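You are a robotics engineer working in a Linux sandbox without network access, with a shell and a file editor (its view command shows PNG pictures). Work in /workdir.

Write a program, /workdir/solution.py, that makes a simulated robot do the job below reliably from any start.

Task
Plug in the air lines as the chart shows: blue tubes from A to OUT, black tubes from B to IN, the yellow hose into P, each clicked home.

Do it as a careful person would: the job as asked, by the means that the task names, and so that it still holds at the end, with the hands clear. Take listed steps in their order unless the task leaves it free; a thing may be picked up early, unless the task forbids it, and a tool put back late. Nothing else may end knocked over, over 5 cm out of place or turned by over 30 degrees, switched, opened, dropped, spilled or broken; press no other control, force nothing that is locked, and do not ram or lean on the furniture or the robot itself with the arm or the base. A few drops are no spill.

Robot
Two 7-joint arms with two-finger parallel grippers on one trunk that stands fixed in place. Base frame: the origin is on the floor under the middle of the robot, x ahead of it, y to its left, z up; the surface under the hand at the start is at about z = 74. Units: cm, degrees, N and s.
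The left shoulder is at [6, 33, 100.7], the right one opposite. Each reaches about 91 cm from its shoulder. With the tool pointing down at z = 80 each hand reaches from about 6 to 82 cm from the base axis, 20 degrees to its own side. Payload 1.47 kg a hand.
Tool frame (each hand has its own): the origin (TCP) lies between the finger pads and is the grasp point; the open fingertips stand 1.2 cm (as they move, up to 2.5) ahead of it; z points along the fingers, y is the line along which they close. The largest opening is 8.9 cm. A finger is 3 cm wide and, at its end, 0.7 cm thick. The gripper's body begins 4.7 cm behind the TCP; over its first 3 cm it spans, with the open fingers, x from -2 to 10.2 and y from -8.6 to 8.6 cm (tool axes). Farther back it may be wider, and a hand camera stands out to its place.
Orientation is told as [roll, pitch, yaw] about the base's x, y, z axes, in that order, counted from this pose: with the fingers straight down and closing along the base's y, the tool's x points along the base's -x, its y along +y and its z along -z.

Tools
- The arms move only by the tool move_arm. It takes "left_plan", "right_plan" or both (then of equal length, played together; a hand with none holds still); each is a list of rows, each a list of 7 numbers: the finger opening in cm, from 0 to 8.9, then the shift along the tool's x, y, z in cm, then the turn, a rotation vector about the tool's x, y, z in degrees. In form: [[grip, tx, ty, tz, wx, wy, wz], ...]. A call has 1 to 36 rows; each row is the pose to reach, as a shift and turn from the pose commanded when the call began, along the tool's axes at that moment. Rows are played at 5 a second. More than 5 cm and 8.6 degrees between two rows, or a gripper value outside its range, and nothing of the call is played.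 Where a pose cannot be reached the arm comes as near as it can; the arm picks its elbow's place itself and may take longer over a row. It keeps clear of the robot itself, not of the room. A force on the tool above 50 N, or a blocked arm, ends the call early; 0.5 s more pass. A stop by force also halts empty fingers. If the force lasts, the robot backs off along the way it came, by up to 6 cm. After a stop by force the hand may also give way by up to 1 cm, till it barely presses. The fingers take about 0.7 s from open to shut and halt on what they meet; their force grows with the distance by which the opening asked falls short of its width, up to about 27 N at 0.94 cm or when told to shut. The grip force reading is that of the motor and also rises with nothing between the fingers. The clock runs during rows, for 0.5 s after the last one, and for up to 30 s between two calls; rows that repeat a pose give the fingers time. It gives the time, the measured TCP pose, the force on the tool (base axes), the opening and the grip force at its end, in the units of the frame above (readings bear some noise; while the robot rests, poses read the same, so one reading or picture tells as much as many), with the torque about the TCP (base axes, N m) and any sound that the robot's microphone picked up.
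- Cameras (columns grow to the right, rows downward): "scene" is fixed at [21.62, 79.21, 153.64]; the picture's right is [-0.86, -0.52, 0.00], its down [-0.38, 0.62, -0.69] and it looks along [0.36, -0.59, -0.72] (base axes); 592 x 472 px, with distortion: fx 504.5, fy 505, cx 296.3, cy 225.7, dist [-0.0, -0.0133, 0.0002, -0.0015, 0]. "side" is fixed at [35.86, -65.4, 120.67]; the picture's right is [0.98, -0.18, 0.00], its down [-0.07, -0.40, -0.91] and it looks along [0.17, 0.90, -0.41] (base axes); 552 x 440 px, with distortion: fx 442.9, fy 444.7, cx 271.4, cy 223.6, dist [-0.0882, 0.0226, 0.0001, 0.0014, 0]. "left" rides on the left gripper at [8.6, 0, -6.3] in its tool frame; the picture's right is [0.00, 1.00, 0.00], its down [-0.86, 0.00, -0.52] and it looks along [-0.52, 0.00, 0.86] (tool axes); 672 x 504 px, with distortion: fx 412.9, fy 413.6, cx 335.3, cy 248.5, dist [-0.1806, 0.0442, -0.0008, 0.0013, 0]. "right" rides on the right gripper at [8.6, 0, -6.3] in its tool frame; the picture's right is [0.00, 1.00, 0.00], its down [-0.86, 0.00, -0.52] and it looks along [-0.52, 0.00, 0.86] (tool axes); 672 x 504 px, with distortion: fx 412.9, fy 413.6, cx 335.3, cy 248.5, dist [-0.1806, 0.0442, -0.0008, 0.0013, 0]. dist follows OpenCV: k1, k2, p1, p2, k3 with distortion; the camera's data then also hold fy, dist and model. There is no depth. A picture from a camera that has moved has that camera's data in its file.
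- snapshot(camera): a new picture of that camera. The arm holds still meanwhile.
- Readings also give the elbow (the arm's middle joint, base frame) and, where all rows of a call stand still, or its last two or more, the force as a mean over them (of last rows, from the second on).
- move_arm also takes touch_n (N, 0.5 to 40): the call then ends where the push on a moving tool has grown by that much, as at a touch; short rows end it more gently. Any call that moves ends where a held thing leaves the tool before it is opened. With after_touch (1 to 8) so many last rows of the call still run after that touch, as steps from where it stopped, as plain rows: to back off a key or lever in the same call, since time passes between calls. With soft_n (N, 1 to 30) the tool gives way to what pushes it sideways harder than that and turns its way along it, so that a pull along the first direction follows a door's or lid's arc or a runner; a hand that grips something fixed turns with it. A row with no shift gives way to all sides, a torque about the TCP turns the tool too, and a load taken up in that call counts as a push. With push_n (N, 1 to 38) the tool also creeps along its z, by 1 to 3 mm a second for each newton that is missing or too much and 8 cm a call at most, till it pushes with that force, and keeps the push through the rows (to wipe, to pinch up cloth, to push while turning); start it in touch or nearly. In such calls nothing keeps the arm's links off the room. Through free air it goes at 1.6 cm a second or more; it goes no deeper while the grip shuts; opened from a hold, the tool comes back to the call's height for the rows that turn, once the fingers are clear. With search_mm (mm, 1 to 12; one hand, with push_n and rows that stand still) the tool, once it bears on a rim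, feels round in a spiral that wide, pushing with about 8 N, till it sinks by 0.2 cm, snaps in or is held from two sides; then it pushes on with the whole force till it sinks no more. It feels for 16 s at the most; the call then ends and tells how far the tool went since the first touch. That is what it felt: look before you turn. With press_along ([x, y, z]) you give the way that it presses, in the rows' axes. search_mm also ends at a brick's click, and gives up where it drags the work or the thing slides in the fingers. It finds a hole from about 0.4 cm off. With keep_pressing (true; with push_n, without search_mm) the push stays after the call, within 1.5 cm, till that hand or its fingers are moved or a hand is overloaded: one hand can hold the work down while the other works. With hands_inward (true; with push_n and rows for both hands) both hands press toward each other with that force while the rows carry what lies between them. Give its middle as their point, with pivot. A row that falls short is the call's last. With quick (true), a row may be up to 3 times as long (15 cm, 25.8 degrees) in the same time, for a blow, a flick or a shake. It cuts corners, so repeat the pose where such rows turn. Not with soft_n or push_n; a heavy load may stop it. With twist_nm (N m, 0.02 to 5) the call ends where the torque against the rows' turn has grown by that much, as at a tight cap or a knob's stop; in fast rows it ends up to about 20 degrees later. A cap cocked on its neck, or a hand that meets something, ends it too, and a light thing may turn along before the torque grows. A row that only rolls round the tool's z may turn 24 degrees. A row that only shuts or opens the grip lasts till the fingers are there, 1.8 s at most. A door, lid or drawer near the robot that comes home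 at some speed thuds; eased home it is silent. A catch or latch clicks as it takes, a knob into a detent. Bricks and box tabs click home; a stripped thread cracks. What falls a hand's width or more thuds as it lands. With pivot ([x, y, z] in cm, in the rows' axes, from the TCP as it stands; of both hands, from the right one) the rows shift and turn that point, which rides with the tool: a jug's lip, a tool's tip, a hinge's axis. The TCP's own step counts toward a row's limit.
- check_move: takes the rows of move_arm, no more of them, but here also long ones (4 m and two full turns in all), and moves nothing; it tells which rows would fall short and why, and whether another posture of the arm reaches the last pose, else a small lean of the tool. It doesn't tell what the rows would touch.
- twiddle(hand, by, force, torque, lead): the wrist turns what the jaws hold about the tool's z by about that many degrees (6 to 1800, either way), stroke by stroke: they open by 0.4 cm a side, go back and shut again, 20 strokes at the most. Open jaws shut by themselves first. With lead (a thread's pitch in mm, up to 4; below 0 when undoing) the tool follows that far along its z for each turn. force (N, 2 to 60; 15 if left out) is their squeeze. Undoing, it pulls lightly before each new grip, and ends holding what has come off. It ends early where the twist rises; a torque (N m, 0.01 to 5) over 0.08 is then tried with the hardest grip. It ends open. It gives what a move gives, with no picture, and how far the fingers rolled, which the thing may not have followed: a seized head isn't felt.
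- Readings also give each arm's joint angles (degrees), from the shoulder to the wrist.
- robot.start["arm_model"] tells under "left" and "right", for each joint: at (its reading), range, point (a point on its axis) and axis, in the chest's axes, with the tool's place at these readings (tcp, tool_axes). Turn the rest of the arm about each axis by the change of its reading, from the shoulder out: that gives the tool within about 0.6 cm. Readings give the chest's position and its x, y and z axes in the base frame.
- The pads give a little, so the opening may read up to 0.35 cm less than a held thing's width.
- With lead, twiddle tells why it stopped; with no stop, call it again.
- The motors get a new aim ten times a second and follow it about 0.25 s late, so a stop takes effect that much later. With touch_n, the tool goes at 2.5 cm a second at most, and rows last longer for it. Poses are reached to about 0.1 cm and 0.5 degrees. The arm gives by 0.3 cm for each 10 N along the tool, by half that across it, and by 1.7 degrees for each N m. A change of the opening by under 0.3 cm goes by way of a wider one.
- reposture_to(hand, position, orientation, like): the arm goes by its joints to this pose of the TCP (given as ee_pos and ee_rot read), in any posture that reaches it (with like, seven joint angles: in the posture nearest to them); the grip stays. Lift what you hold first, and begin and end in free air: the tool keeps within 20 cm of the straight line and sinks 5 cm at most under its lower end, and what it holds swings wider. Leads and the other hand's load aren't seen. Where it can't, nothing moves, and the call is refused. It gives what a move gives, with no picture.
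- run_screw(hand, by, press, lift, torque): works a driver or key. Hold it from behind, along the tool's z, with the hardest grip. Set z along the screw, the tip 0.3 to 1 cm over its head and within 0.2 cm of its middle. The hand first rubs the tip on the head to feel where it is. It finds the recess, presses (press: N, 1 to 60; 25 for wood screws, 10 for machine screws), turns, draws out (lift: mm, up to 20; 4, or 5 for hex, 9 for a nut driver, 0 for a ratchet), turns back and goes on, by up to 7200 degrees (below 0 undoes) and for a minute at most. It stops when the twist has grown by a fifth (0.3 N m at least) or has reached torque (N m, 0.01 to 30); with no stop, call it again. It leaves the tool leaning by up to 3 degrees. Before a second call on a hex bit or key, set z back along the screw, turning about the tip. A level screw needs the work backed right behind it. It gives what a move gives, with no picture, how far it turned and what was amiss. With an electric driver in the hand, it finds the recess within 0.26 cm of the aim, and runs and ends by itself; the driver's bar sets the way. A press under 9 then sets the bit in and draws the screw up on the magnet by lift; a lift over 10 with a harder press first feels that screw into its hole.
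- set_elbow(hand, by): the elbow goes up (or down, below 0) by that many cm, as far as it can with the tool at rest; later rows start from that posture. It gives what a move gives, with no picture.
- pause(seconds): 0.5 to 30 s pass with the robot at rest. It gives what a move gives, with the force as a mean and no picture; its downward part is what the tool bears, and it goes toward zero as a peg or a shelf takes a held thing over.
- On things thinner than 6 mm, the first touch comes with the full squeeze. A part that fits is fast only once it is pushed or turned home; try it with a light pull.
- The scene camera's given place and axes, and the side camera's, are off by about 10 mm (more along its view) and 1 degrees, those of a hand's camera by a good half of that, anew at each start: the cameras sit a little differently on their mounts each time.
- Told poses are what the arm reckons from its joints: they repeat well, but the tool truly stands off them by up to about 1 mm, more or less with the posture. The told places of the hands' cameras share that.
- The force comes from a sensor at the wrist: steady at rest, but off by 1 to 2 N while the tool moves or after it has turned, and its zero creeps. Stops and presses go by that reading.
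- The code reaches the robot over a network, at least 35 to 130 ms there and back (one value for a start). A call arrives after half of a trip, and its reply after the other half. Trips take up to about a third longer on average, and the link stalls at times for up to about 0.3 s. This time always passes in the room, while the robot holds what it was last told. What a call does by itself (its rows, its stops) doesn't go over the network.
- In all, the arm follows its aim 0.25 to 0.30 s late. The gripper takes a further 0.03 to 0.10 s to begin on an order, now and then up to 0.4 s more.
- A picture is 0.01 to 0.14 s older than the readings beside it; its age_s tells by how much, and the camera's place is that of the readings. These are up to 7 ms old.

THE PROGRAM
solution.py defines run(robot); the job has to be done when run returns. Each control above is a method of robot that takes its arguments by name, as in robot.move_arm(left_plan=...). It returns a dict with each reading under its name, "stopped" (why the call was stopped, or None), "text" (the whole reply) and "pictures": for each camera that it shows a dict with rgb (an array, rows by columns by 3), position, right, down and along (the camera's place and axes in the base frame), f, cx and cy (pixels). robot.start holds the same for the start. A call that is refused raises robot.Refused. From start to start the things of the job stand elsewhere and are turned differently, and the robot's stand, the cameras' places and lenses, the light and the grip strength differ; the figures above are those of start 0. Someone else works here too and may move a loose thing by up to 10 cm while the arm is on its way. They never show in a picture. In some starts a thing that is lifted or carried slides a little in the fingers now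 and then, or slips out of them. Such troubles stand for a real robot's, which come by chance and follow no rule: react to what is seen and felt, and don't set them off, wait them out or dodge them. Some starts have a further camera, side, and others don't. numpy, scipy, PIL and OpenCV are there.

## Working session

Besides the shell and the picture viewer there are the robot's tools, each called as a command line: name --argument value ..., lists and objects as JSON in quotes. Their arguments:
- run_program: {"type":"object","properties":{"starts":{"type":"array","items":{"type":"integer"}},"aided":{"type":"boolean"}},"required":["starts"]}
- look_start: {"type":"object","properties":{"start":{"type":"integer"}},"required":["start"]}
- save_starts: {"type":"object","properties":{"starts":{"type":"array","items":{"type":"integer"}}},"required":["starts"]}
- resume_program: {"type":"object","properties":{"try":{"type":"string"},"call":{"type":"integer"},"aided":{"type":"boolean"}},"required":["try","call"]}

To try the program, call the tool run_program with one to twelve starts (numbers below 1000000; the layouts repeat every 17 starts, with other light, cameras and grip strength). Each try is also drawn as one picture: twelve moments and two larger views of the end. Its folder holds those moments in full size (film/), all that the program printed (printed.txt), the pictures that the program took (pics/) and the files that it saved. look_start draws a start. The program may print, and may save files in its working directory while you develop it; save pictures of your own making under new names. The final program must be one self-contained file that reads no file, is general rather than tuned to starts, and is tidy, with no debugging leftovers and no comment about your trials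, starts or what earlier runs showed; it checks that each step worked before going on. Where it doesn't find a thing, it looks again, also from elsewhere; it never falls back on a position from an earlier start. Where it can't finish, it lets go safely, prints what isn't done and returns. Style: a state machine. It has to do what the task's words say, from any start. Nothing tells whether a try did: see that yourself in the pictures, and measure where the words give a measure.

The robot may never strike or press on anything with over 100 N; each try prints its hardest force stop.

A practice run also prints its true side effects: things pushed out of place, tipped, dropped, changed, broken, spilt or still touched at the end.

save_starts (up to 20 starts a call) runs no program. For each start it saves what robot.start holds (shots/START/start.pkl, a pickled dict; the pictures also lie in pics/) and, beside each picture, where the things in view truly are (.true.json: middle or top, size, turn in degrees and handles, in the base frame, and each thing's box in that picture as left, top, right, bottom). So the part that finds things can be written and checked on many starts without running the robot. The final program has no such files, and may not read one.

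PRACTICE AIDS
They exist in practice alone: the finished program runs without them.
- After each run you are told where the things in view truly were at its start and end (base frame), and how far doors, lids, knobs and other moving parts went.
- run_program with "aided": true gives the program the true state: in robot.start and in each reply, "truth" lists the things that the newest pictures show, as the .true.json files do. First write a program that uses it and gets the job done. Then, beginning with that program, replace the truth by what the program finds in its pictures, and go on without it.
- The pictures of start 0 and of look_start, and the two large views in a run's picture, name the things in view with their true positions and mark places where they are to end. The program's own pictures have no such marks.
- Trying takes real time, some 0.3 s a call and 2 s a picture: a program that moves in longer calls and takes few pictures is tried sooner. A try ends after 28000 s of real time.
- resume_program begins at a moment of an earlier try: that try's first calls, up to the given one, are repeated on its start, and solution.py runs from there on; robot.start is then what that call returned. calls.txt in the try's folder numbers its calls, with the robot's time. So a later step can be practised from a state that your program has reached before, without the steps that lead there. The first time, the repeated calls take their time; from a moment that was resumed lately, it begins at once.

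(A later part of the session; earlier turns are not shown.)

```bash
cd /workdir && wc -l src/*.py && cat mk.sh && cat src/a_head.py
```

```text
  224 src/a_head.py
  155 src/b_plugs.py
  178 src/c_hand.py
  116 src/d_plan.py
   22 src/dev.py
   26 src/dev_run.py
  359 src/e_job.py
 1080 total
#!/bin/bash
cd /workdir
if [ "$1" = final ]; then cat src/a_head.py src/b_plugs.py src/c_hand.py src/d_plan.py src/e_job.py > solution.py
else cat src/a_head.py src/b_plugs.py src/c_hand.py src/d_plan.py src/e_job.py src/dev.py src/dev_run.py "$@" > solution.py; fi
python3 -m py_compile solution.py
"""Plug in the air lines of a pneumatic bench as its chart shows.

Lengths are in cm, angles in degrees and forces in N.  Most work is done in the bench frame:
its origin is on the table under the mouth of port P, x points into the ports and z up.
"""
import itertools
from contextlib import suppress
from dataclasses import dataclass, replace
from enum import Enum, auto

import cv2
import numpy as np
from scipy import ndimage
from scipy.optimize import least_squares
from scipy.spatial import cKDTree
from scipy.spatial.transform import Rotation

# The equipment, in the bench frame.
NOMINAL_TABLE_Z = 74.0
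PORT_HEIGHT = 5.8
PORT_Y = {"pusher OUT": 33.0, "pusher IN": 21.0, "1B": 9.8, "1A": 5.0, "P": 0.0,
          "2B": -5.0, "2A": -9.8, "lifter OUT": -21.0, "lifter IN": -33.0}
PORT_MOUTHS = np.array([[0.0, y, PORT_HEIGHT] for y in PORT_Y.values()])
AIR_OUTLET = np.array([1.8, -42.5])
TABLE_FRONT, TABLE_SIDE = -36.0, 64.0
TUBE_LENGTH = 40.0
SEATED_NECK = -3.3          # x of the neck of a plug that is home
# Boxes that reach back from a front face: (front x, right y, left y, bottom z, top z).
BLOCKS = [(0.9, -47.0, 37.0, 0.0, 0.5), (2.2, -12.3, 12.3, 0.0, 9.6), (3.2, -9.5, 9.5, 9.6, 13.0),
          (2.2, 19.2, 34.8, 0.0, 9.6), (2.2, -34.8, -19.2, 0.0, 9.6), (2.2, -46.0, -39.0, 0.0, 14.0),
          (11.0, -25.0, 25.0, 0.0, 36.0)]

# The lines of the chart, in the order of the task: colour, first port, last port.
LINES = [("blue", "2A", "lifter OUT"), ("blue", "1A", "pusher OUT"),
         ("black", "2B", "lifter IN"), ("black", "1B", "pusher IN"), ("yellow", None, "P")]
COLOURS = ("blue", "black", "yellow")
PLUG_RADIUS = {"blue": 0.75, "black": 0.75, "yellow": 0.87}
AXIS_HEIGHT = 0.75          # of a plug that lies on the table
BODY_GRIP, TUBE_GRIP = 1.05, -2.4           # where to hold, ahead of a plug's neck

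# The robot.
SHOULDER = np.array([6.0, 33.0, 100.7])     # the left one, in the base frame
PARKING = np.array([30.0, 62.0, 103.0])     # for the left hand, out of the way ...
RESTING = np.array([35.0, 30.0, 105.0])     # ... and in free air over the table
UPPER_ARM, FOREARM, WRIST_OFFSET, WRIST_LENGTH = 29.8, 35.1, 7.6, 24.7
TOOL_DOWN = np.diag([-1.0, 1.0, -1.0])
CAMERA_MOUNT = np.array([8.6, 0.0, -6.3])
WIDE_OPEN, HALF_OPEN, NARROW_OPEN = 8.9, 5.0, 2.8
FINGERTIP = 2.5             # ahead of the TCP, with the fingers nearly shut
GRIP_POINT = FINGERTIP - AXIS_HEIGHT        # where the axis of a plug taken off the table lies
TRAVEL_HEIGHT, HOVER_HEIGHT = 17.0, 12.5
PORT_APPROACH = -4.0        # x of the grip point, with the stem just short of the port ...
PORT_HOME = -2.0            # ... and with the plug home
HANG_HEIGHT = 49.0          # of the grip point, with a tube hanging clear of the table
HANG_OFFSET = 11.0          # how far behind the grip point the tube's free end then hangs
SWING_ROWS = 6              # the period of a hanging tube, in rows


def heading(yaw):
    return np.array([np.cos(np.radians(yaw)), np.sin(np.radians(yaw))])


def wrap(angle):
    return (angle + 180.0) % 360.0 - 180.0


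def ramp(values, low, high):
    return np.clip((values - low) / (high - low), 0.0, 1.0)


class Frame:
    """An upright frame, given by its origin and yaw in the base frame."""

    def __init__(self, origin=(0.0, 0.0, 0.0), yaw=0.0):
        self.origin = np.array(origin, float)
        self.yaw = yaw
        self.axes = Rotation.from_euler("z", yaw, degrees=True).as_matrix()

    def to_base(self, points):
        return np.asarray(points) @ self.axes.T + self.origin

    def from_base(self, points):
        return (np.asarray(points) - self.origin) @ self.axes


class View:
    """A picture whose camera pose is corrected for its mounting error and put in a frame."""

    def __init__(self, picture, error=np.zeros(6), frame=Frame()):
        axes = np.array([picture["right"], picture["down"], picture["along"]], float).T
        self.rgb = picture["rgb"]
        self.centre = frame.from_base(picture["position"] + axes @ error[:3])
        self.axes = frame.axes.T @ axes @ Rotation.from_rotvec(error[3:]).as_matrix()
        self.focal = np.array([picture["f"], picture.get("fy", picture["f"])])
        self.middle = np.array([picture["cx"], picture["cy"]])
        self.dist = np.array(picture.get("dist", np.zeros(5)), float)

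    def project(self, points):
        """Pixels of the points; those far outside the field of view get a large negative one."""
        local = (np.asarray(points) - self.centre) @ self.axes
        depth = np.maximum(local[..., 2], 1e-3)
        x, y = local[..., 0] / depth, local[..., 1] / depth
        r2 = x * x + y * y
        k1, k2, p1, p2, k3 = self.dist
        radial = 1 + r2 * (k1 + r2 * (k2 + r2 * k3))
        bent = np.stack([x * radial + 2 * p1 * x * y + p2 * (r2 + 2 * x * x),
                         y * radial + 2 * p2 * x * y + p1 * (r2 + 2 * y * y)], -1)
        return np.where((r2 < 2.0)[..., None], bent * self.focal + self.middle, -1000.0)

    def back_project(self, pixels, height):
        """Where the pixels' rays meet the level plane at that height."""
        matrix = np.array([[self.focal[0], 0, self.middle[0]], [0, self.focal[1], self.middle[1]], [0, 0, 1]])
        flat = cv2.undistortPoints(np.array(pixels, float).reshape(-1, 1, 2), matrix, self.dist)[:, 0]
        rays = np.c_[flat, np.ones(len(flat))] @ self.axes.T
        return self.centre + rays * ((height - self.centre[2]) / rays[:, 2:])

    def sample(self, points):
        """Colours at a 2-D array of points, and whether each is in the picture."""
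        pixels = self.project(points).astype(np.float32)
        rows, columns = self.rgb.shape[:2]
        inside = ((pixels >= 1) & (pixels <= [columns - 2, rows - 2])).all(-1)
        return cv2.remap(self.rgb, pixels, None, cv2.INTER_LINEAR).astype(np.float32), inside


# ---------------------------------------------------------------------------------------------
# Finding the ports

def port_holes(rgb):
    """Pixel centres of the dark holes inside blue rings."""
    image = rgb.astype(np.float32)
    smooth = cv2.GaussianBlur(image, (0, 0), 0.7) + 4
    blueness = np.log(smooth[..., 2] / smooth[..., 0])
    cast = np.median(blueness)
    blue = blueness - cast > 0.62
    excess = image[..., 2] - image[..., 0] * np.exp(cast)
    discs, _ = ndimage.label(ndimage.binary_fill_holes(blue))
    centres = []
    for index, (rows, columns) in enumerate(ndimage.find_objects(discs), 1):
        if min(rows.start, columns.start) < 1 or rows.stop >= rgb.shape[0] or columns.stop >= rgb.shape[1]:
            continue
        disc = discs[rows, columns] == index
        hole = disc & ~blue[rows, columns]
        if hole.sum() < 4 or not 0.03 < hole.sum() / disc.sum() < 0.5 or disc.mean() < 0.5:
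            continue
        hole = ndimage.binary_dilation(hole, np.ones((3, 3)), iterations=2 if hole.sum() > 60 else 1)
        patch = excess[rows, columns]
        ring = patch[disc & ~hole]
        if len(ring):
            weight = np.clip(1 - patch / (0.75 * np.median(ring)), 0, 0.66) * hole
            if weight.any():
                row, column = ndimage.center_of_mass(weight)
                centres.append((columns.start + column, rows.start + row))
    return np.array(centres).reshape(-1, 2)


def guess_bench(pictures):
    """Match the row of ports to the rings in uncalibrated pictures; None if it is unclear."""
    height = NOMINAL_TABLE_Z + PORT_HEIGHT
    rings = [View(picture).back_project(holes, height)[:, :2]
             for picture in pictures for holes in [port_holes(picture["rgb"])] if len(holes)]
    if not rings:
        return None
    rings = np.concatenate(rings)
    guesses = []
    for ring, port_y, yaw in itertools.product(rings, PORT_Y.values(), range(-30, 31, 2)):
        along = heading(yaw + 90)
        origin = ring - port_y * along
        ports = origin + PORT_MOUTHS[:, 1:2] * along
        misses = np.linalg.norm(ports[:, None] - rings, axis=2).min(1)
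        guesses.append((np.exp(-(misses / 2.2) ** 2).sum(), origin, yaw))
    score, origin, yaw = max(guesses, key=lambda guess: guess[0])
    rival = max((s for s, o, _ in guesses if np.linalg.norm(o - origin) > 4.0), default=0.0)
    if score < 4.5 or score - rival < 0.8:
        return None
    return Frame((*origin, NOMINAL_TABLE_Z), yaw)


def match_holes(view, holes):
    """Pairs (port index, pixel) under the common shift that explains the most holes."""
    expected = view.project(PORT_MOUTHS)
    offsets = holes[:, None] - expected
    reach = 1.3 * view.focal[0] / np.linalg.norm(PORT_MOUTHS - view.centre, axis=1)
    best = []
    for hole, port in zip(*np.nonzero(np.linalg.norm(offsets, axis=2) < 2.5 * reach)):
        close = np.linalg.norm(offsets - offsets[hole, port], axis=2) < reach
        merit = close.sum() - np.linalg.norm(offsets[hole, port]) / reach[port] / 3
        best.append((merit, [(p, holes[h]) for h, p in zip(*np.nonzero(close))]))
    return max(best, key=lambda option: option[0])[1] if best else []


def adjust_bundle(shots, bench, errors):
    """Fit the bench's pose and both hand cameras' mounting errors to the port holes.

    shots are (side, picture) pairs.  Returns the bench, the errors and, for each side, in how
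    many pictures at least three holes agree with the fit.
    """
    sides = list(errors)
    seen = []
    for side, picture in shots:
        pairs = match_holes(View(picture, errors[side], bench), port_holes(picture["rgb"]))
        if len(pairs) >= 2:
            seen.append((sides.index(side), picture, [p for p, _ in pairs], np.array([h for _, h in pairs])))
    mount_spread = np.repeat([0.6, 0.012], 3)
    pose_spread = np.repeat([0.04, 0.001], 3)

    def misses(x):
        ports = Frame(x[:3], x[3]).to_base(PORT_MOUTHS)
        mounts, wobbles = x[4:16].reshape(2, 6), x[16:].reshape(-1, 6)
        return [View(picture, mounts[hand] * mount_spread + wobble * pose_spread).project(ports[which]) - pixels
                for (hand, picture, which, pixels), wobble in zip(seen, wobbles)]

    def residuals(x):
        return np.concatenate([miss.ravel() / 0.2 for miss in misses(x)] + [x[4:]])

    x = np.concatenate([bench.origin, [bench.yaw], *(errors[side] / mount_spread for side in sides),
                        np.zeros(6 * len(seen))])
    for loss in ("soft_l1", "cauchy"):
        x = least_squares(residuals, x, loss=loss, f_scale=2.0, max_nfev=60).x
    good = {side: 0 for side in sides}
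    for (hand, *_), miss in zip(seen, misses(x)):
        good[sides[hand]] += (np.linalg.norm(miss, axis=1) < 1.0).sum() >= 3
    return Frame(x[:3], x[3]), dict(zip(sides, x[4:16].reshape(2, 6) * mount_spread)), good
```

```bash
cd /workdir && cat src/c_hand.py
```

```text
# ---------------------------------------------------------------------------------------------
# Moving a hand

class Setback(Exception):
    """A step did not work; the job looks afresh and goes on."""


def pose_at(place, height, yaw, tilt=0.0, roll=0.0):
    """A hand's pose: its grip point, its yaw, and how far its fingers lean ahead and to the left."""
    return np.array([place[0], place[1], height, yaw, tilt, roll], float)


def tool_axes(pose):
    return Rotation.from_euler("ZXY", [pose[3], pose[5], -pose[4]], degrees=True).as_matrix() @ TOOL_DOWN


def tool_centre(pose):
    return pose[:3] - GRIP_POINT * tool_axes(pose)[:, 2]


def between(start, end, share):
    """A pose on the way from one to another; the lean changes evenly in the bench's axes."""
    pose = start + share * (end - start)
    lean = sum(weight * complex(*known[4:]) * np.exp(1j * np.radians(known[3] - pose[3]))
               for weight, known in ((1 - share, start), (share, end)))
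    return np.r_[pose[:4], lean.real, lean.imag]


def raised(pose, height):
    return np.r_[pose[:2], max(pose[2], height), pose[3:]]


class Hand:
    """One arm with its gripper and camera, commanded in the bench frame."""

    def __init__(self, robot, side):
        self.robot, self.side = robot, side
        self.sign = 1 if side == "left" else -1
        self.reply = robot.start
        self.frame = Frame()
        self.camera_error = np.zeros(6)
        self.opening = WIDE_OPEN
        self.carrying = False

    def reading(self, name):
        return self.reply[f"{self.side}_{name}"]

    @property
    def pose(self):
        axes = self.frame.axes.T @ Rotation.from_euler("xyz", self.reading("ee_rot"), degrees=True).as_matrix()
        yaw, roll, pitch = Rotation.from_matrix(axes).as_euler("ZXY", degrees=True)
        grip = self.frame.from_base(self.reading("ee_pos")) - GRIP_POINT * axes[:, 2]
        roughly = self.bearing(grip) + self.sign * (self.reading("joint angles")[6] + 180.0)
        return np.r_[grip, roughly + wrap(yaw - roughly), -pitch, roll]

    @property
    def force(self):
        return np.array(self.reply.get(f"{self.side}_mean force", self.reading("force"))) @ self.frame.axes

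    @property
    def shoulder(self):
        return self.frame.from_base(SHOULDER * [1, self.sign, 1])

    def bearing(self, place):
        x, y = place[:2] - self.shoulder[:2]
        return np.degrees(np.arctan2(y, x))

    def unwrapped(self, place, yaw):
        """The yaw as the wrist reaches it; it turns only one way from the arm's own direction."""
        middle = self.bearing(place) + self.sign * 150.0
        return middle + wrap(yaw - middle)

    def strain(self, pose):
        """How far the arm must stretch, or its elbow swing out for the wrist: 0 is easy, 1 its limit."""
        axes = tool_axes(pose)
        span = (tool_centre(pose) - WRIST_LENGTH * axes[:, 2] - self.shoulder) @ axes
        spare = UPPER_ARM + FOREARM - np.hypot(span[2], np.hypot(span[0], span[1]) - WRIST_OFFSET)
        far, length = np.linalg.norm(span), FOREARM + WRIST_OFFSET
        swing = np.arccos(np.clip((length ** 2 + far ** 2 - UPPER_ARM ** 2) / (2 * length * far), -1, 0.99))
        up = axes[2] - span * (span @ axes[2]) / far ** 2
        forearm = np.cos(swing) * span / far - np.sin(swing) * up / np.linalg.norm(up)
        roughly = self.sign * (pose[3] - self.bearing(pose))
        natural, most = (roughly + wrap(-self.sign * np.degrees(np.arctan2(way[1], -way[0])) - roughly)
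                         for way in (forearm, span))
        most = max(most + np.degrees(swing), natural + 1.0)
        return max((6.0 - spare) / 4.5, (13.0 - natural) / (most - natural), (natural - 315.0) / 20.0, 0.0)

    def leaning(self, place, height, yaw, tilts=range(-40, 41, 5)):
        """That pose, leaning by as little as brings it within easy reach."""
        leans = sorted(itertools.product(tilts, range(-40, 41, 5)), key=lambda lean: np.hypot(*lean))
        poses = [pose_at(place, height, yaw, *lean) for lean in leans if np.hypot(*lean) <= 40]
        easy = next((pose for pose in poses if self.strain(pose) < 0.55), None)
        return min(poses, key=self.strain) if easy is None else easy

    def play(self, rows, **options):
        """Play rows; returns why they were stopped, if they were."""
        plan = [[float(value) for value in (self.opening, *row)] for row in rows]
        self.reply = self.robot.move_arm(**{f"{self.side}_plan": plan}, **options)
        if self.carrying and self.reading("gripper_width") < 0.25:
            self.carrying = False
            raise Setback(f"the {self.side} hand lost its hold")
        return self.reply["stopped"]

    def move(self, *targets, step=4.0, gently=False):
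        """Go through the poses.  Gentle moves are shaped so that a hanging tube does not swing."""
        poses, last = [], self.pose
        for target in targets:
            change = target - last
            count = int(np.ceil(max(np.linalg.norm(change[:3]) / step, np.linalg.norm(change[3:]) / 7.0, 1)))
            poses += [between(last, target, (i + 1) / count) for i in range(count)]
            last = target
        while poses:
            start = self.pose
            count = min(len(poses), 30)
            while np.abs(poses[count - 1][3:] - start[3:]).sum() > 170:
                count -= 1
            part, poses = np.array(poses[:count]), poses[count:]
            if gently:
                padded = np.vstack([[start] * (SWING_ROWS - 1), part, [part[-1]] * (SWING_ROWS - 1)])
                part = np.array([padded[i:i + SWING_ROWS].mean(0) for i in range(count + SWING_ROWS - 1)])
            axes, centre = tool_axes(start), tool_centre(start)
            stopped = self.play([[*(tool_centre(pose) - centre) @ axes,
                                  *Rotation.from_matrix(axes.T @ tool_axes(pose)).as_rotvec(degrees=True)]
                                 for pose in part])
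            miss = self.pose - part[-1]
            if stopped or np.linalg.norm(miss[:3]) > 1.5 or np.linalg.norm(miss[3:]) > 6.0:
                raise Setback(f"the {self.side} arm did not get there ({stopped or 'out of reach'})")

    def shift(self, vector, step=1.0, hold=0, **options):
        """Shift the tool by a vector in the bench's axes; returns why it stopped, if it did."""
        count = int(np.clip(np.ceil(np.linalg.norm(vector) / step), 1, 30))
        local = np.asarray(vector, float) @ tool_axes(self.pose)
        return self.play([[*(local * min((i + 1) / count, 1)), 0, 0, 0] for i in range(count + hold)], **options)

    def grip(self, opening):
        self.opening, self.carrying = opening, False
        self.shift([0, 0, 0], hold=2)

    def travel(self, target):
        """Go to a pose with empty fingers, passing above everything on the bench."""
        self.move(raised(self.pose, TRAVEL_HEIGHT), raised(target, TRAVEL_HEIGHT), target)

    def park(self):
        place = self.frame.from_base(PARKING * [1, self.sign, 1])
        if np.linalg.norm(self.pose[:3] - place) > 3.0:
            self.travel(pose_at(place, place[2], self.sign * 70.0 - self.frame.yaw))

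    def unwind(self):
        """Give the arm its natural posture again, with the tool where it is."""
        bearing = self.bearing(self.pose)
        like = [-self.sign * (bearing + self.frame.yaw), 0.0, 0.0, 110.0, 0.0, 80.0,
                np.clip(self.sign * (self.pose[3] - bearing) - 180.0, -170.0, 170.0)]
        with suppress(self.robot.Refused):
            self.reply = self.robot.reposture_to(hand=self.side, position=self.reading("ee_pos"),
                                                 orientation=self.reading("ee_rot"),
                                                 like=[float(angle) for angle in like])

    def picture(self):
        return self.robot.snapshot(camera=self.side)["pictures"][self.side]

    def map_table(self, middle, half_size):
        view = View(self.picture(), self.camera_error, self.frame)
        axes, half_gap = tool_axes(self.pose), self.reading("gripper_width") / 2
        eye = (view.centre - tool_centre(self.pose)) @ axes

        def visible(points):
            rays = points - view.centre
            seen = np.linalg.norm(rays[..., :2], axis=-1) < -1.25 * rays[..., 2]
            rays = rays @ axes
            for face in (1.7, 0.0, -1.7):
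                hit = eye + rays * ((face - eye[0]) / np.minimum(rays[..., :1], -1e-6))
                aside, behind = np.abs(hit[..., 1]) - half_gap, FINGERTIP + 0.3 - hit[..., 2]
                seen &= (behind < 0) | (aside < -0.4) | (aside > 1.4 + 0.6 * behind)
            return seen

        return TableMap(view, visible, middle, np.array(half_size, float))
```

```bash
cd /workdir && cat src/d_plan.py
```

```text
# ---------------------------------------------------------------------------------------------
# Choosing grips and places

def hand_outline():
    """Points on the narrowly opened hand, in tool axes from the grip point."""
    linkage = [(2.0, 0.0), (2.5, 1.0), (2.5, 2.5), (2.5, 4.0), (3.3, 4.7), (4.4, 5.45), (5.5, 6.2),
               (6.5, 6.9), (6.5, 7.6), (5.9, 9.0)]
    points = [(x, side * y, up) for y, up in linkage for x in (-1.7, 0, 1.7) for side in (-1, 1)]
    points += itertools.product((-2.9, 0, 3.4), np.linspace(-5.4, 5.4, 5), (7.2, 9.0, 12.0))
    points += itertools.product((7.5, 11.0), (-2.5, 0, 2.5), (8.8, 11.0))
    return np.array(points) * [1, 1, -1] + [0, 0, AXIS_HEIGHT]


HAND_OUTLINE = hand_outline()


def clear_of_bench(pose, filled_ports, margin=0.35):
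    """Whether the hand can come down along its fingers to that pose without meeting the bench."""
    boxes = np.array(BLOCKS + [(-7.0 if port in filled_ports else 0.0, y - 1.1, y + 1.1, 4.7, 6.9)
                               for port, y in PORT_Y.items()])
    outline = np.concatenate([HAND_OUTLINE - [0, 0, back] for back in np.arange(0.0, 8.0, 1.5)])
    x, y, z = (pose[:3] + outline @ tool_axes(pose).T).T[..., None]
    front, right, left, bottom, top = boxes.T
    return not ((x > front - margin) & (y > right - margin) & (y < left + margin)
                & (z > bottom - margin) & (z < top + margin)).any()


def backed_off(pose, distance):
    return np.r_[pose[:3] - distance * tool_axes(pose)[:, 2], pose[3:]]


def finger_prints(place, yaw):
    """The middle lines of the two open fingertips on the table."""
    return np.array([place + ahead * heading(yaw) + aside * heading(yaw + 90)
                     for ahead in np.linspace(-1.5, 1.5, 7) for aside in (-1.75, 1.75)])


@dataclass(frozen=True, eq=False)
class Grip:
    """A way to hold a plug.  Only a true grip, upright and on the body, is fit for plugging in."""
    hand: Hand
    plug: Plug
    ahead: float = BODY_GRIP
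    turn: float = 0.0
    roll: float = 0.0

    @property
    def true(self):
        return self.ahead == BODY_GRIP and self.turn == 0 and self.roll == 0

    def pose(self, plug=None):
        """The hand's pose with a fingertip on the table, for this plug or one that lies elsewhere."""
        plug = plug or self.plug
        place = plug.at(self.ahead)
        pose = pose_at(place, AXIS_HEIGHT, self.hand.unwrapped(place, plug.yaw + self.turn), 0.0, self.roll)
        roll = np.radians(abs(self.roll))
        return backed_off(pose, (2.0 * np.sin(roll) - AXIS_HEIGHT * (1 - np.cos(roll))) / np.cos(roll))

    def strain(self, plug=None):
        pose = self.pose(plug)
        return max(self.hand.strain(pose), self.hand.strain(backed_off(pose, HOVER_HEIGHT)))

    def possible(self, filled_ports, plug=None):
        return self.strain(plug) < 0.95 and clear_of_bench(self.pose(plug), filled_ports)

    def room(self, survey):
        return survey.room(finger_prints(self.plug.at(self.ahead), self.plug.yaw))


def port_pose(hand, port):
    """The pose that lines a held plug up in front of the port, or None if it is out of reach."""
    home = hand.leaning((PORT_HOME, PORT_Y[port]), PORT_HEIGHT, 0.0, tilts=[0])
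    return np.r_[PORT_APPROACH, home[1:]] if hand.strain(home) < 0.7 else None


def under_loop(plug, filled_ports):
    """Whether the plug lies where a finished line may hang over it."""
    spans = [sorted((PORT_Y[first], PORT_Y[last])) for _, first, last in LINES if first and last in filled_ports]
    return plug.neck[0] > -21.0 and any(low - 3.0 < plug.neck[1] < high + 3.0 for low, high in spans)


def free_spot(survey, plug, wish, allowed):
    """Where to lay a plug: near the wished-for neck and yaw, with room for the fingers."""
    options = []
    for offset in itertools.product(np.arange(-12.0, 12.1, 1.5), repeat=2):
        spot = replace(plug, neck=wish[:2] + offset, yaw=wish[2])
        if TABLE_FRONT + 5 < spot.neck[0] and abs(spot.neck[1]) < TABLE_SIDE - 8:
            room = survey.room([spot.at(ahead) for ahead in (-1.0, 1.0, 3.0)])
            options.append((np.linalg.norm(offset) - 5.0 * min(room, 4.5), spot))
    return next((spot for _, spot in sorted(options, key=lambda option: option[0]) if allowed(spot)), None)


def hanging_pose(hand, landing, port, height):
    """The pose from which the free end of a held tube hangs over the landing place."""
    towards = np.degrees(np.arctan2(PORT_Y[port] - landing[1], PORT_APPROACH - landing[0]))
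    yaw = max(towards, hand.bearing(landing) - 15.0, 0.0)
    return hand.leaning(landing + HANG_OFFSET * heading(yaw), height, yaw)


def landing_place(survey, hand, colour, first, last):
    """Where the free end should come down while the held end goes to the first port."""
    anchor = np.array([PORT_APPROACH, PORT_Y[first]])
    side = np.sign(PORT_Y[last] - PORT_Y[first])
    options = []
    for distance, angle in itertools.product((29.0, 32.0, 35.0), range(5, 76, 5)):
        way = heading(180.0 - side * angle)
        landing = anchor + distance * way
        if landing[0] < TABLE_FRONT + 8.0:
            continue
        room = survey.room([landing - 1.0 * way, landing - 4.0 * way])
        twin = min([np.linalg.norm(plug.neck - landing) for plug in survey.of_colour(colour)] + [10.0])
        lean = np.hypot(*hanging_pose(hand, landing, first, HANG_HEIGHT)[4:])
        options.append((min(room, 7.0) + 0.2 * twin + 0.15 * distance - 0.03 * abs(angle - 45) - 0.04 * lean, landing))
    return max(options, key=lambda option: option[0])[1]
```

```bash
cd /workdir && cat src/e_job.py
```

```text
# ---------------------------------------------------------------------------------------------
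# The job

class State(Enum):
    FIND_BENCH = auto()
    CALIBRATE = auto()
    SURVEY = auto()
    CHOOSE = auto()
    PICK = auto()
    PUT_DOWN = auto()
    LAY_OUT = auto()
    CARRY = auto()
    INSERT = auto()
    RECOVER = auto()
    FINISH = auto()
    DONE = auto()


class Job:
    """The state machine: each state is a method that returns the next state."""

    MAX_STEPS = 260
    MAX_SETBACKS = 20

    def __init__(self, robot):
        self.robot = robot
        self.left, self.right = Hand(robot, "left"), Hand(robot, "right")
        self.hands = (self.left, self.right)
        self.hand = self.left       # the one at work; the other is parked
        self.calibrated = False
        self.filled = set()         # ports whose plugs have clicked home
        self.table = None           # the newest Survey
        self.looks = 0              # surveys in a row that showed nothing to take
        self.grip = None            # how the plug in hand is held
        self.grip_depth = 0.0       # how far its axis lies ahead of the grip point
        self.port = None            # where it is to go ...
        self.spot = None            # ... or where it is to be laid down
        self.free_end = None        # where the other end of the line in work should lie
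        self.bystanders = []        # plugs that lay on the table while that line was in the air
        self.tried = []             # grips that failed or only shifted a plug
        self.setbacks = 0

    def run(self):
        state, steps = State.FIND_BENCH, 0
        while state is not State.DONE:
            steps += 1
            if state is State.SURVEY and steps > self.MAX_STEPS:
                state = State.FINISH
            try:
                state = getattr(self, state.name.lower())()
            except (Setback, self.robot.Refused) as trouble:
                print(f"{state.name.lower()}: {trouble}")
                self.setbacks += 1
                state = State.RECOVER if self.setbacks <= self.MAX_SETBACKS + 3 else State.DONE
        missing = [port for port in PORT_Y if port not in self.filled]
        print(f"Not plugged in: {', '.join(missing)}." if missing else "All air lines are plugged in.")

    def use(self, hand):
        if hand is not self.hand:
            self.hand.park()
        self.hand = hand
        return hand

    def set_bench(self, bench):
        for hand in self.hands:
            hand.frame = bench

    @property
    def line(self):
        return next((line for line in LINES if line[2] not in self.filled), None)

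    @property
    def half_done(self):
        return self.line[1] in self.filled

    # --- Finding the bench

    def find_bench(self):
        """Find the row of ports in the first pictures, or else search the table for it."""
        pictures = [self.robot.start["pictures"][hand.side] for hand in self.hands]
        bench = None if self.setbacks else guess_bench(pictures)
        self.set_bench(Frame((0.0, 0.0, NOMINAL_TABLE_Z)))
        self.right.park()
        for x in np.roll([40.0, 30.0, 47.0], self.setbacks):
            pictures = []
            for y in (25.0, 5.0, 40.0, -10.0):
                if bench is None:
                    self.use(self.left).travel(self.left.leaning((x, y), 28.0, 0.0, tilts=[15]))
                    pictures.append(self.left.picture())
                    bench = guess_bench(pictures)
        if bench is None:
            print("The ports were not found.")
            return State.FINISH
        self.set_bench(bench)
        return State.CALIBRATE

    def calibrate(self):
        """Picture the ports from several sides, to fix the bench and the cameras' mounting."""
        shots = []
        for hand, middle in ((self.right, -16.0), (self.left, 10.0)):
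            self.use(hand)
            for aside, distance, yaw, tilt, roll in ((2, 29, 0, 8, 0), (-1, 27, -8, 32, 0),
                                                     (4, 27, 35, 20, 0), (-6, 24, 10, 15, -18)):
                pose = pose_at((0, 0), 0, hand.sign * yaw, tilt, hand.sign * roll)
                sight = [0, 0, GRIP_POINT] - CAMERA_MOUNT - distance * np.array([-0.43, 0.0, 0.9])
                pose[:3] = [0.0, middle + hand.sign * aside, PORT_HEIGHT] + tool_axes(pose) @ sight
                hand.travel(pose)
                shots.append((hand.side, hand.picture()))
        bench, errors = self.left.frame, {hand.side: hand.camera_error for hand in self.hands}
        for _ in range(2):
            bench, errors, good = adjust_bundle(shots, bench, errors)
        if min(good.values()) < 3:
            raise Setback("the pictures of the ports do not agree")
        self.set_bench(bench)
        for hand in self.hands:
            hand.camera_error = errors[hand.side]
        self.calibrated = True
        return State.SURVEY

    # --- Looking and choosing

    def look_from(self, hand, eye, height, yaw):
        hand.opening = WIDE_OPEN
        hand.travel(hand.leaning(eye + CAMERA_MOUNT[0] * heading(yaw), height, yaw))
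        return hand.map_table((-15.0, eye[1] + 15.0 * heading(yaw)[1]), (22.0, 33.0))

    def survey(self):
        """Look where a tube's free end was laid, or else at the whole table, each time from more sides."""
        if self.line is None:
            return State.FINISH
        if self.half_done and not self.looks:
            hand = self.use(self.right if PORT_Y[self.line[2]] < 0 else self.left)
            yaw = hand.sign * 90.0
            maps = [self.look_from(hand, self.free_end - 11.0 * heading(yaw), 24.0, yaw)]
        else:
            views = [(-34.0, -22.0, 35.0, 0.0), (-34.0, 6.0, 35.0, 0.0), (-17.0, 27.0, 31.0, 90.0)]
            if self.looks:
                views += [(-17.0, 40.0, 24.0, 90.0), (-2.0, 20.0, 28.0, 180.0), (-17.0, -20.0, 28.0, 90.0)]
            nudge = np.array([-2.0, -5.0]) * max(self.looks - 1, 0)
            maps = [self.look_from(self.use(self.left), nudge + (x, y), height, yaw) for x, y, height, yaw in views]
        self.table = Survey(maps, self.filled)
        return State.CHOOSE

    def choose(self):
        """Choose the next plug and the grip on it, or one that has to be shifted first."""
        colour, first, last = self.line
        self.spot = None
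        if first is None or self.half_done:
            self.port, plugs = last, self.free_plug() if first else self.table.of_colour(colour)
            hands = [hand for hand in self.hands if port_pose(hand, last) is not None]
        elif self.tidy_up():
            return State.PICK
        else:
            self.port, plugs, hands = first, self.table.of_colour(colour), [self.left]
        grips = [Grip(hand, plug) for hand in hands for plug in plugs]
        grips = [grip for grip in grips if grip.possible(self.filled) and grip.room(self.table) > 0.55]
        if grips:
            self.grip = min(grips, key=lambda grip: (
                self.repeats(grip) + abs(grip.pose()[3]) / 100 - grip.plug.score + 2.0 * grip.strain()
                + abs(port_pose(grip.hand, self.port)[5]) / 20 + under_loop(grip.plug, self.filled)))
            return State.PICK
        if self.plan_shift(plugs, lambda plug: np.r_[min(plug.neck[0], -11.0), plug.neck[1], plug.yaw], hands):
            return State.PICK
        self.looks += 1
        if self.looks <= 3:
            return State.SURVEY
        print(f"No {colour} plug can be taken for port {self.port}.")
        return State.FINISH

    def free_plug(self):
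        """The other plug of the half-plugged line, as a list of one or none."""
        plugs = [plug for plug in self.table.of_colour(self.line[0])
                 if self.slack(plug) > -3.0 and not any(plug.near(other, 1.5, 15) for other in self.bystanders)]
        plugs.sort(key=lambda plug: np.linalg.norm(plug.at(3.0) - self.free_end))
        return [plug for plug in plugs[:1] if self.looks or np.linalg.norm(plug.at(3.0) - self.free_end) < 11.0]

    def slack(self, plug):
        """How much tube is to spare if this is the free plug of a half-plugged line."""
        if not self.half_done:
            return np.inf
        return TUBE_LENGTH - np.linalg.norm(plug.neck - [SEATED_NECK, PORT_Y[self.line[1]]])

    def tidy_up(self):
        """Plan to move a plug that is needed later from where the next loops will lie."""
        yellow = [plug for plug in self.table.of_colour("yellow") if plug.neck[0] > -20.0]
        for yaw in (55.0, 35.0):
            if "2B" not in self.filled and self.plan_shift(yellow, lambda _: np.array([-27.0, -29.0, yaw]), self.hands):
                return True
        black = [plug for plug in self.table.of_colour("black")
                 if 20 < plug.yaw < 160 and plug.neck[0] > -21.0 and plug.neck[1] < 37.0]
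        return "1A" not in self.filled and self.plan_shift(black, lambda plug: np.array([-12.0, 46.0, 90.0]), [self.left])

    def repeats(self, grip):
        return sum(grip.ahead == other.ahead and grip.plug.near(other.plug, 4.0, 60) for other in self.tried)

    def plan_shift(self, plugs, wish, takers):
        """Plan to lay one of the plugs where one of the takers can get a true grip on it."""
        def cost(grip):
            return (4.0 * max(0.7 - grip.room(self.table), 0) + abs(grip.roll) / 12 + grip.turn / 400
                    + 1.2 * (grip.ahead != BODY_GRIP) + 1.5 * self.repeats(grip) + 0.3 * (grip.hand is not self.hand)
                    + grip.strain() + 2.0 * under_loop(grip.plug, self.filled))

        grips = [Grip(hand, plug, ahead, turn, roll) for hand in self.hands for plug in plugs for turn in (0, 180)
                 for ahead, roll in [(TUBE_GRIP, 0)] + [(BODY_GRIP, roll) for roll in (0, 8, -8, 16, -16, 24, -24)]]
        for grip in sorted(grips, key=cost):
            if self.repeats(grip) >= 3 or not grip.possible(self.filled):
                continue
            spot = free_spot(self.table, grip.plug, wish(grip.plug), lambda spot: (
                self.slack(spot) > 5.0 and not spot.near(grip.plug, 4.0, 180) and grip.possible(self.filled, spot)
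                and abs(grip.pose(spot)[3] - grip.pose()[3]) < 180
                and any(Grip(hand, spot).possible(self.filled) for hand in takers)))
            if spot is not None:
                self.grip, self.spot = grip, spot
                return True
        return False

    # --- Handling a plug

    def pick(self):
        """Look again from close by, come down till a fingertip meets the table, and grip."""
        hand = self.use(self.grip.hand)
        self.tried.append(self.grip)
        hand.opening = NARROW_OPEN
        hand.travel(backed_off(self.grip.pose(), HOVER_HEIGHT))
        plug = self.grip.plug
        if not hand.map_table(plug.at(1.0), (9.0, 9.0)).shows(plug):
            raise Setback(f"the {plug.colour} plug does not show where it was seen")
        self.looks = 0
        pose = self.grip.pose()
        hand.move(backed_off(pose, 2.5), step=2.5)
        hand.move(backed_off(pose, 1.0), step=0.75)
        hand.shift(1.6 * tool_axes(pose)[:, 2], step=0.25, touch_n=3.0)
        hand.grip(0.0)
        width = hand.reading("gripper_width")
        self.grip_depth = hand.pose[2] - PLUG_RADIUS[plug.colour]
        if width < 0.3:
            raise Setback(f"the fingers closed without the {plug.colour} plug")
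        hand.carrying = True
        if self.spot is not None:
            return State.PUT_DOWN
        if self.grip_depth > 0.3 or abs(width + 0.1 - 2 * PLUG_RADIUS[plug.colour]) > 0.25:
            raise Setback(f"the grip on the {plug.colour} plug is not true")
        return State.LAY_OUT if self.port == self.line[1] else State.CARRY

    def put_down(self):
        hand, goal = self.hand, self.grip.pose(self.spot)
        hand.move(backed_off(hand.pose, 3.0), backed_off(goal, 3.0), backed_off(goal, 1.0), step=2.0)
        self.let_go()
        return State.SURVEY

    def let_go(self):
        """Lower the held plug till it touches, open the fingers and draw them back."""
        hand = self.hand
        hand.shift([0, 0, 0.2 - hand.pose[2]], step=0.3, touch_n=3.0)
        hand.grip(HALF_OPEN)
        if self.half_done:
            self.free_end = hand.pose[:2]
        hand.move(backed_off(hand.pose, HOVER_HEIGHT), step=2.5)

    def lay_out(self):
        """Lift the tube till it hangs free, set its far end down in the open, and lay it to the port."""
        hand, (colour, first, last) = self.hand, self.line
        start, goal = hand.pose, port_pose(hand, first)
        self.free_end = landing_place(self.table, hand, colour, first, last)
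        self.bystanders = self.table.plugs
        # Under a finished loop the tube is drawn out lengthways; otherwise it is peeled off the table.
        top = np.clip(start[:2] + (12.0 if self.filled else -26.0) * heading(start[3]), (-26.0, -12.0), (-14.0, 56.0))
        shares = (0.0, 0.8, 1.0, 1.0) if self.filled else (0.0, 0.15, 0.55, 1.0)
        hand.move(*(hand.leaning(start[:2] + share * (top - start[:2]), height, start[3])
                    for share, height in zip(shares, (3.0, 15.0, 32.0, HANG_HEIGHT))), step=3.0, gently=True)
        above = hanging_pose(hand, self.free_end, first, HANG_HEIGHT)
        hand.move(above, step=3.0, gently=True)
        hand.move(*(hand.leaning(above[:2] + share * (goal[:2] - above[:2]), height, above[3] * (1 - share))
                    for share, height in ((0.0, 40.0), (0.35, 29.0), (0.75, 17.0))),
                  raised(goal, 10.0) - [1.5, 0, 0, 0, 0, 0], step=2.2, gently=True)
        return State.INSERT

    def carry(self):
        hand = self.hand
        start, goal = hand.pose, port_pose(hand, self.port)
        hand.move(raised(start, 5.0), raised((start + goal) / 2, 12.0) - [3.0, 0, 0, 0, 0, 0],
                  raised(goal, 10.0) - [1.5, 0, 0, 0, 0, 0], step=2.5, gently=True)
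        return State.INSERT

    def insert(self):
        """Feel the stem into the port, push it home, and let go once it holds."""
        hand = self.hand
        goal = backed_off(port_pose(hand, self.port), self.grip_depth)
        for search_mm in (5, 8):
            hand.move(goal - [0.5, 0, 0, 0, 0, 0], step=1.5)
            hand.move(goal, goal, goal)
            unloaded = hand.force[0]
            hand.shift([0, 0, 0], hold=2, push_n=22.0, search_mm=search_mm,
                       press_along=[float(value) for value in tool_axes(goal)[0]])
            if self.seated(unloaded):
                break
            hand.shift([PORT_APPROACH - 1.0 - hand.pose[0], 0, 0], step=0.5)
        else:
            raise Setback(f"the plug did not click into port {self.port}")
        self.filled.add(self.port)
        self.tried = []
        hand.grip(NARROW_OPEN + 0.1)
        hand.move(backed_off(hand.pose, 3.0) - [0.3, 0, 0, 0, 0, 0],
                  backed_off(hand.pose, 11.0) - [5.0, 0, 0, 0, 0, 0], step=2.5)
        return State.SURVEY

    def seated(self, unloaded):
        """Whether the plug has gone in, and holds against a light pull."""
        hand = self.hand
        clicked = "snap" in str(hand.reply.get("heard", ""))
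        if not clicked and hand.pose[0] < PORT_HOME - 0.5:
            return False
        hand.shift([-0.7, 0, 0], step=0.35, hold=2)
        holds = hand.force[0] - unloaded > 5.0
        if holds:
            hand.shift([0.55, 0, 0], step=0.35)
        return holds

    # --- Ending a step that failed, and ending the job

    def recover(self):
        """Lay down what is held, get clear of the table and start afresh with a thorough look."""
        hand = self.hand
        if hand.carrying:
            with suppress(Setback):
                self.bring_down()
            with suppress(Setback):
                self.let_go()
        hand.grip(max(hand.opening, NARROW_OPEN))
        with suppress(Setback):
            hand.move(backed_off(hand.pose, np.clip(TRAVEL_HEIGHT - hand.pose[2], 0.0, 8.0)))
        with suppress(Setback):
            place = hand.frame.from_base(RESTING * [1, hand.sign, 1])
            hand.travel(pose_at(place, place[2], hand.sign * 45.0))
        hand.unwind()
        if self.setbacks > self.MAX_SETBACKS:
            return State.FINISH
        self.looks = max(self.looks, 1) if self.calibrated else 0
        return State.SURVEY if self.calibrated else State.FIND_BENCH

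    def bring_down(self):
        """Take the held plug to a free spot just over the table, laying a hanging tube out on the way."""
        hand, pose = self.hand, self.hand.pose
        onward = np.copysign(0.7 * max(pose[2] - 12.0, 0.0), heading(pose[3] + 10.0)[1])
        wish = np.array([np.clip(pose[0], -26.0, -15.0), pose[1] + onward, pose[3]])
        spot = free_spot(self.table, self.grip.plug, wish,
                         lambda spot: self.slack(spot) > 5.0 and Grip(hand, spot).possible(self.filled))
        goal = hand.leaning(wish[:2] if spot is None else spot.at(BODY_GRIP), 2.0, pose[3])
        hand.move(np.r_[min(pose[0], -7.0), pose[1], max(pose[2], 4.0), pose[3:]], raised(goal, 4.0), goal, step=2.0)

    def finish(self):
        for hand in self.hands:
            hand.park()
        return State.DONE


def run(robot):
    Job(robot).run()
```

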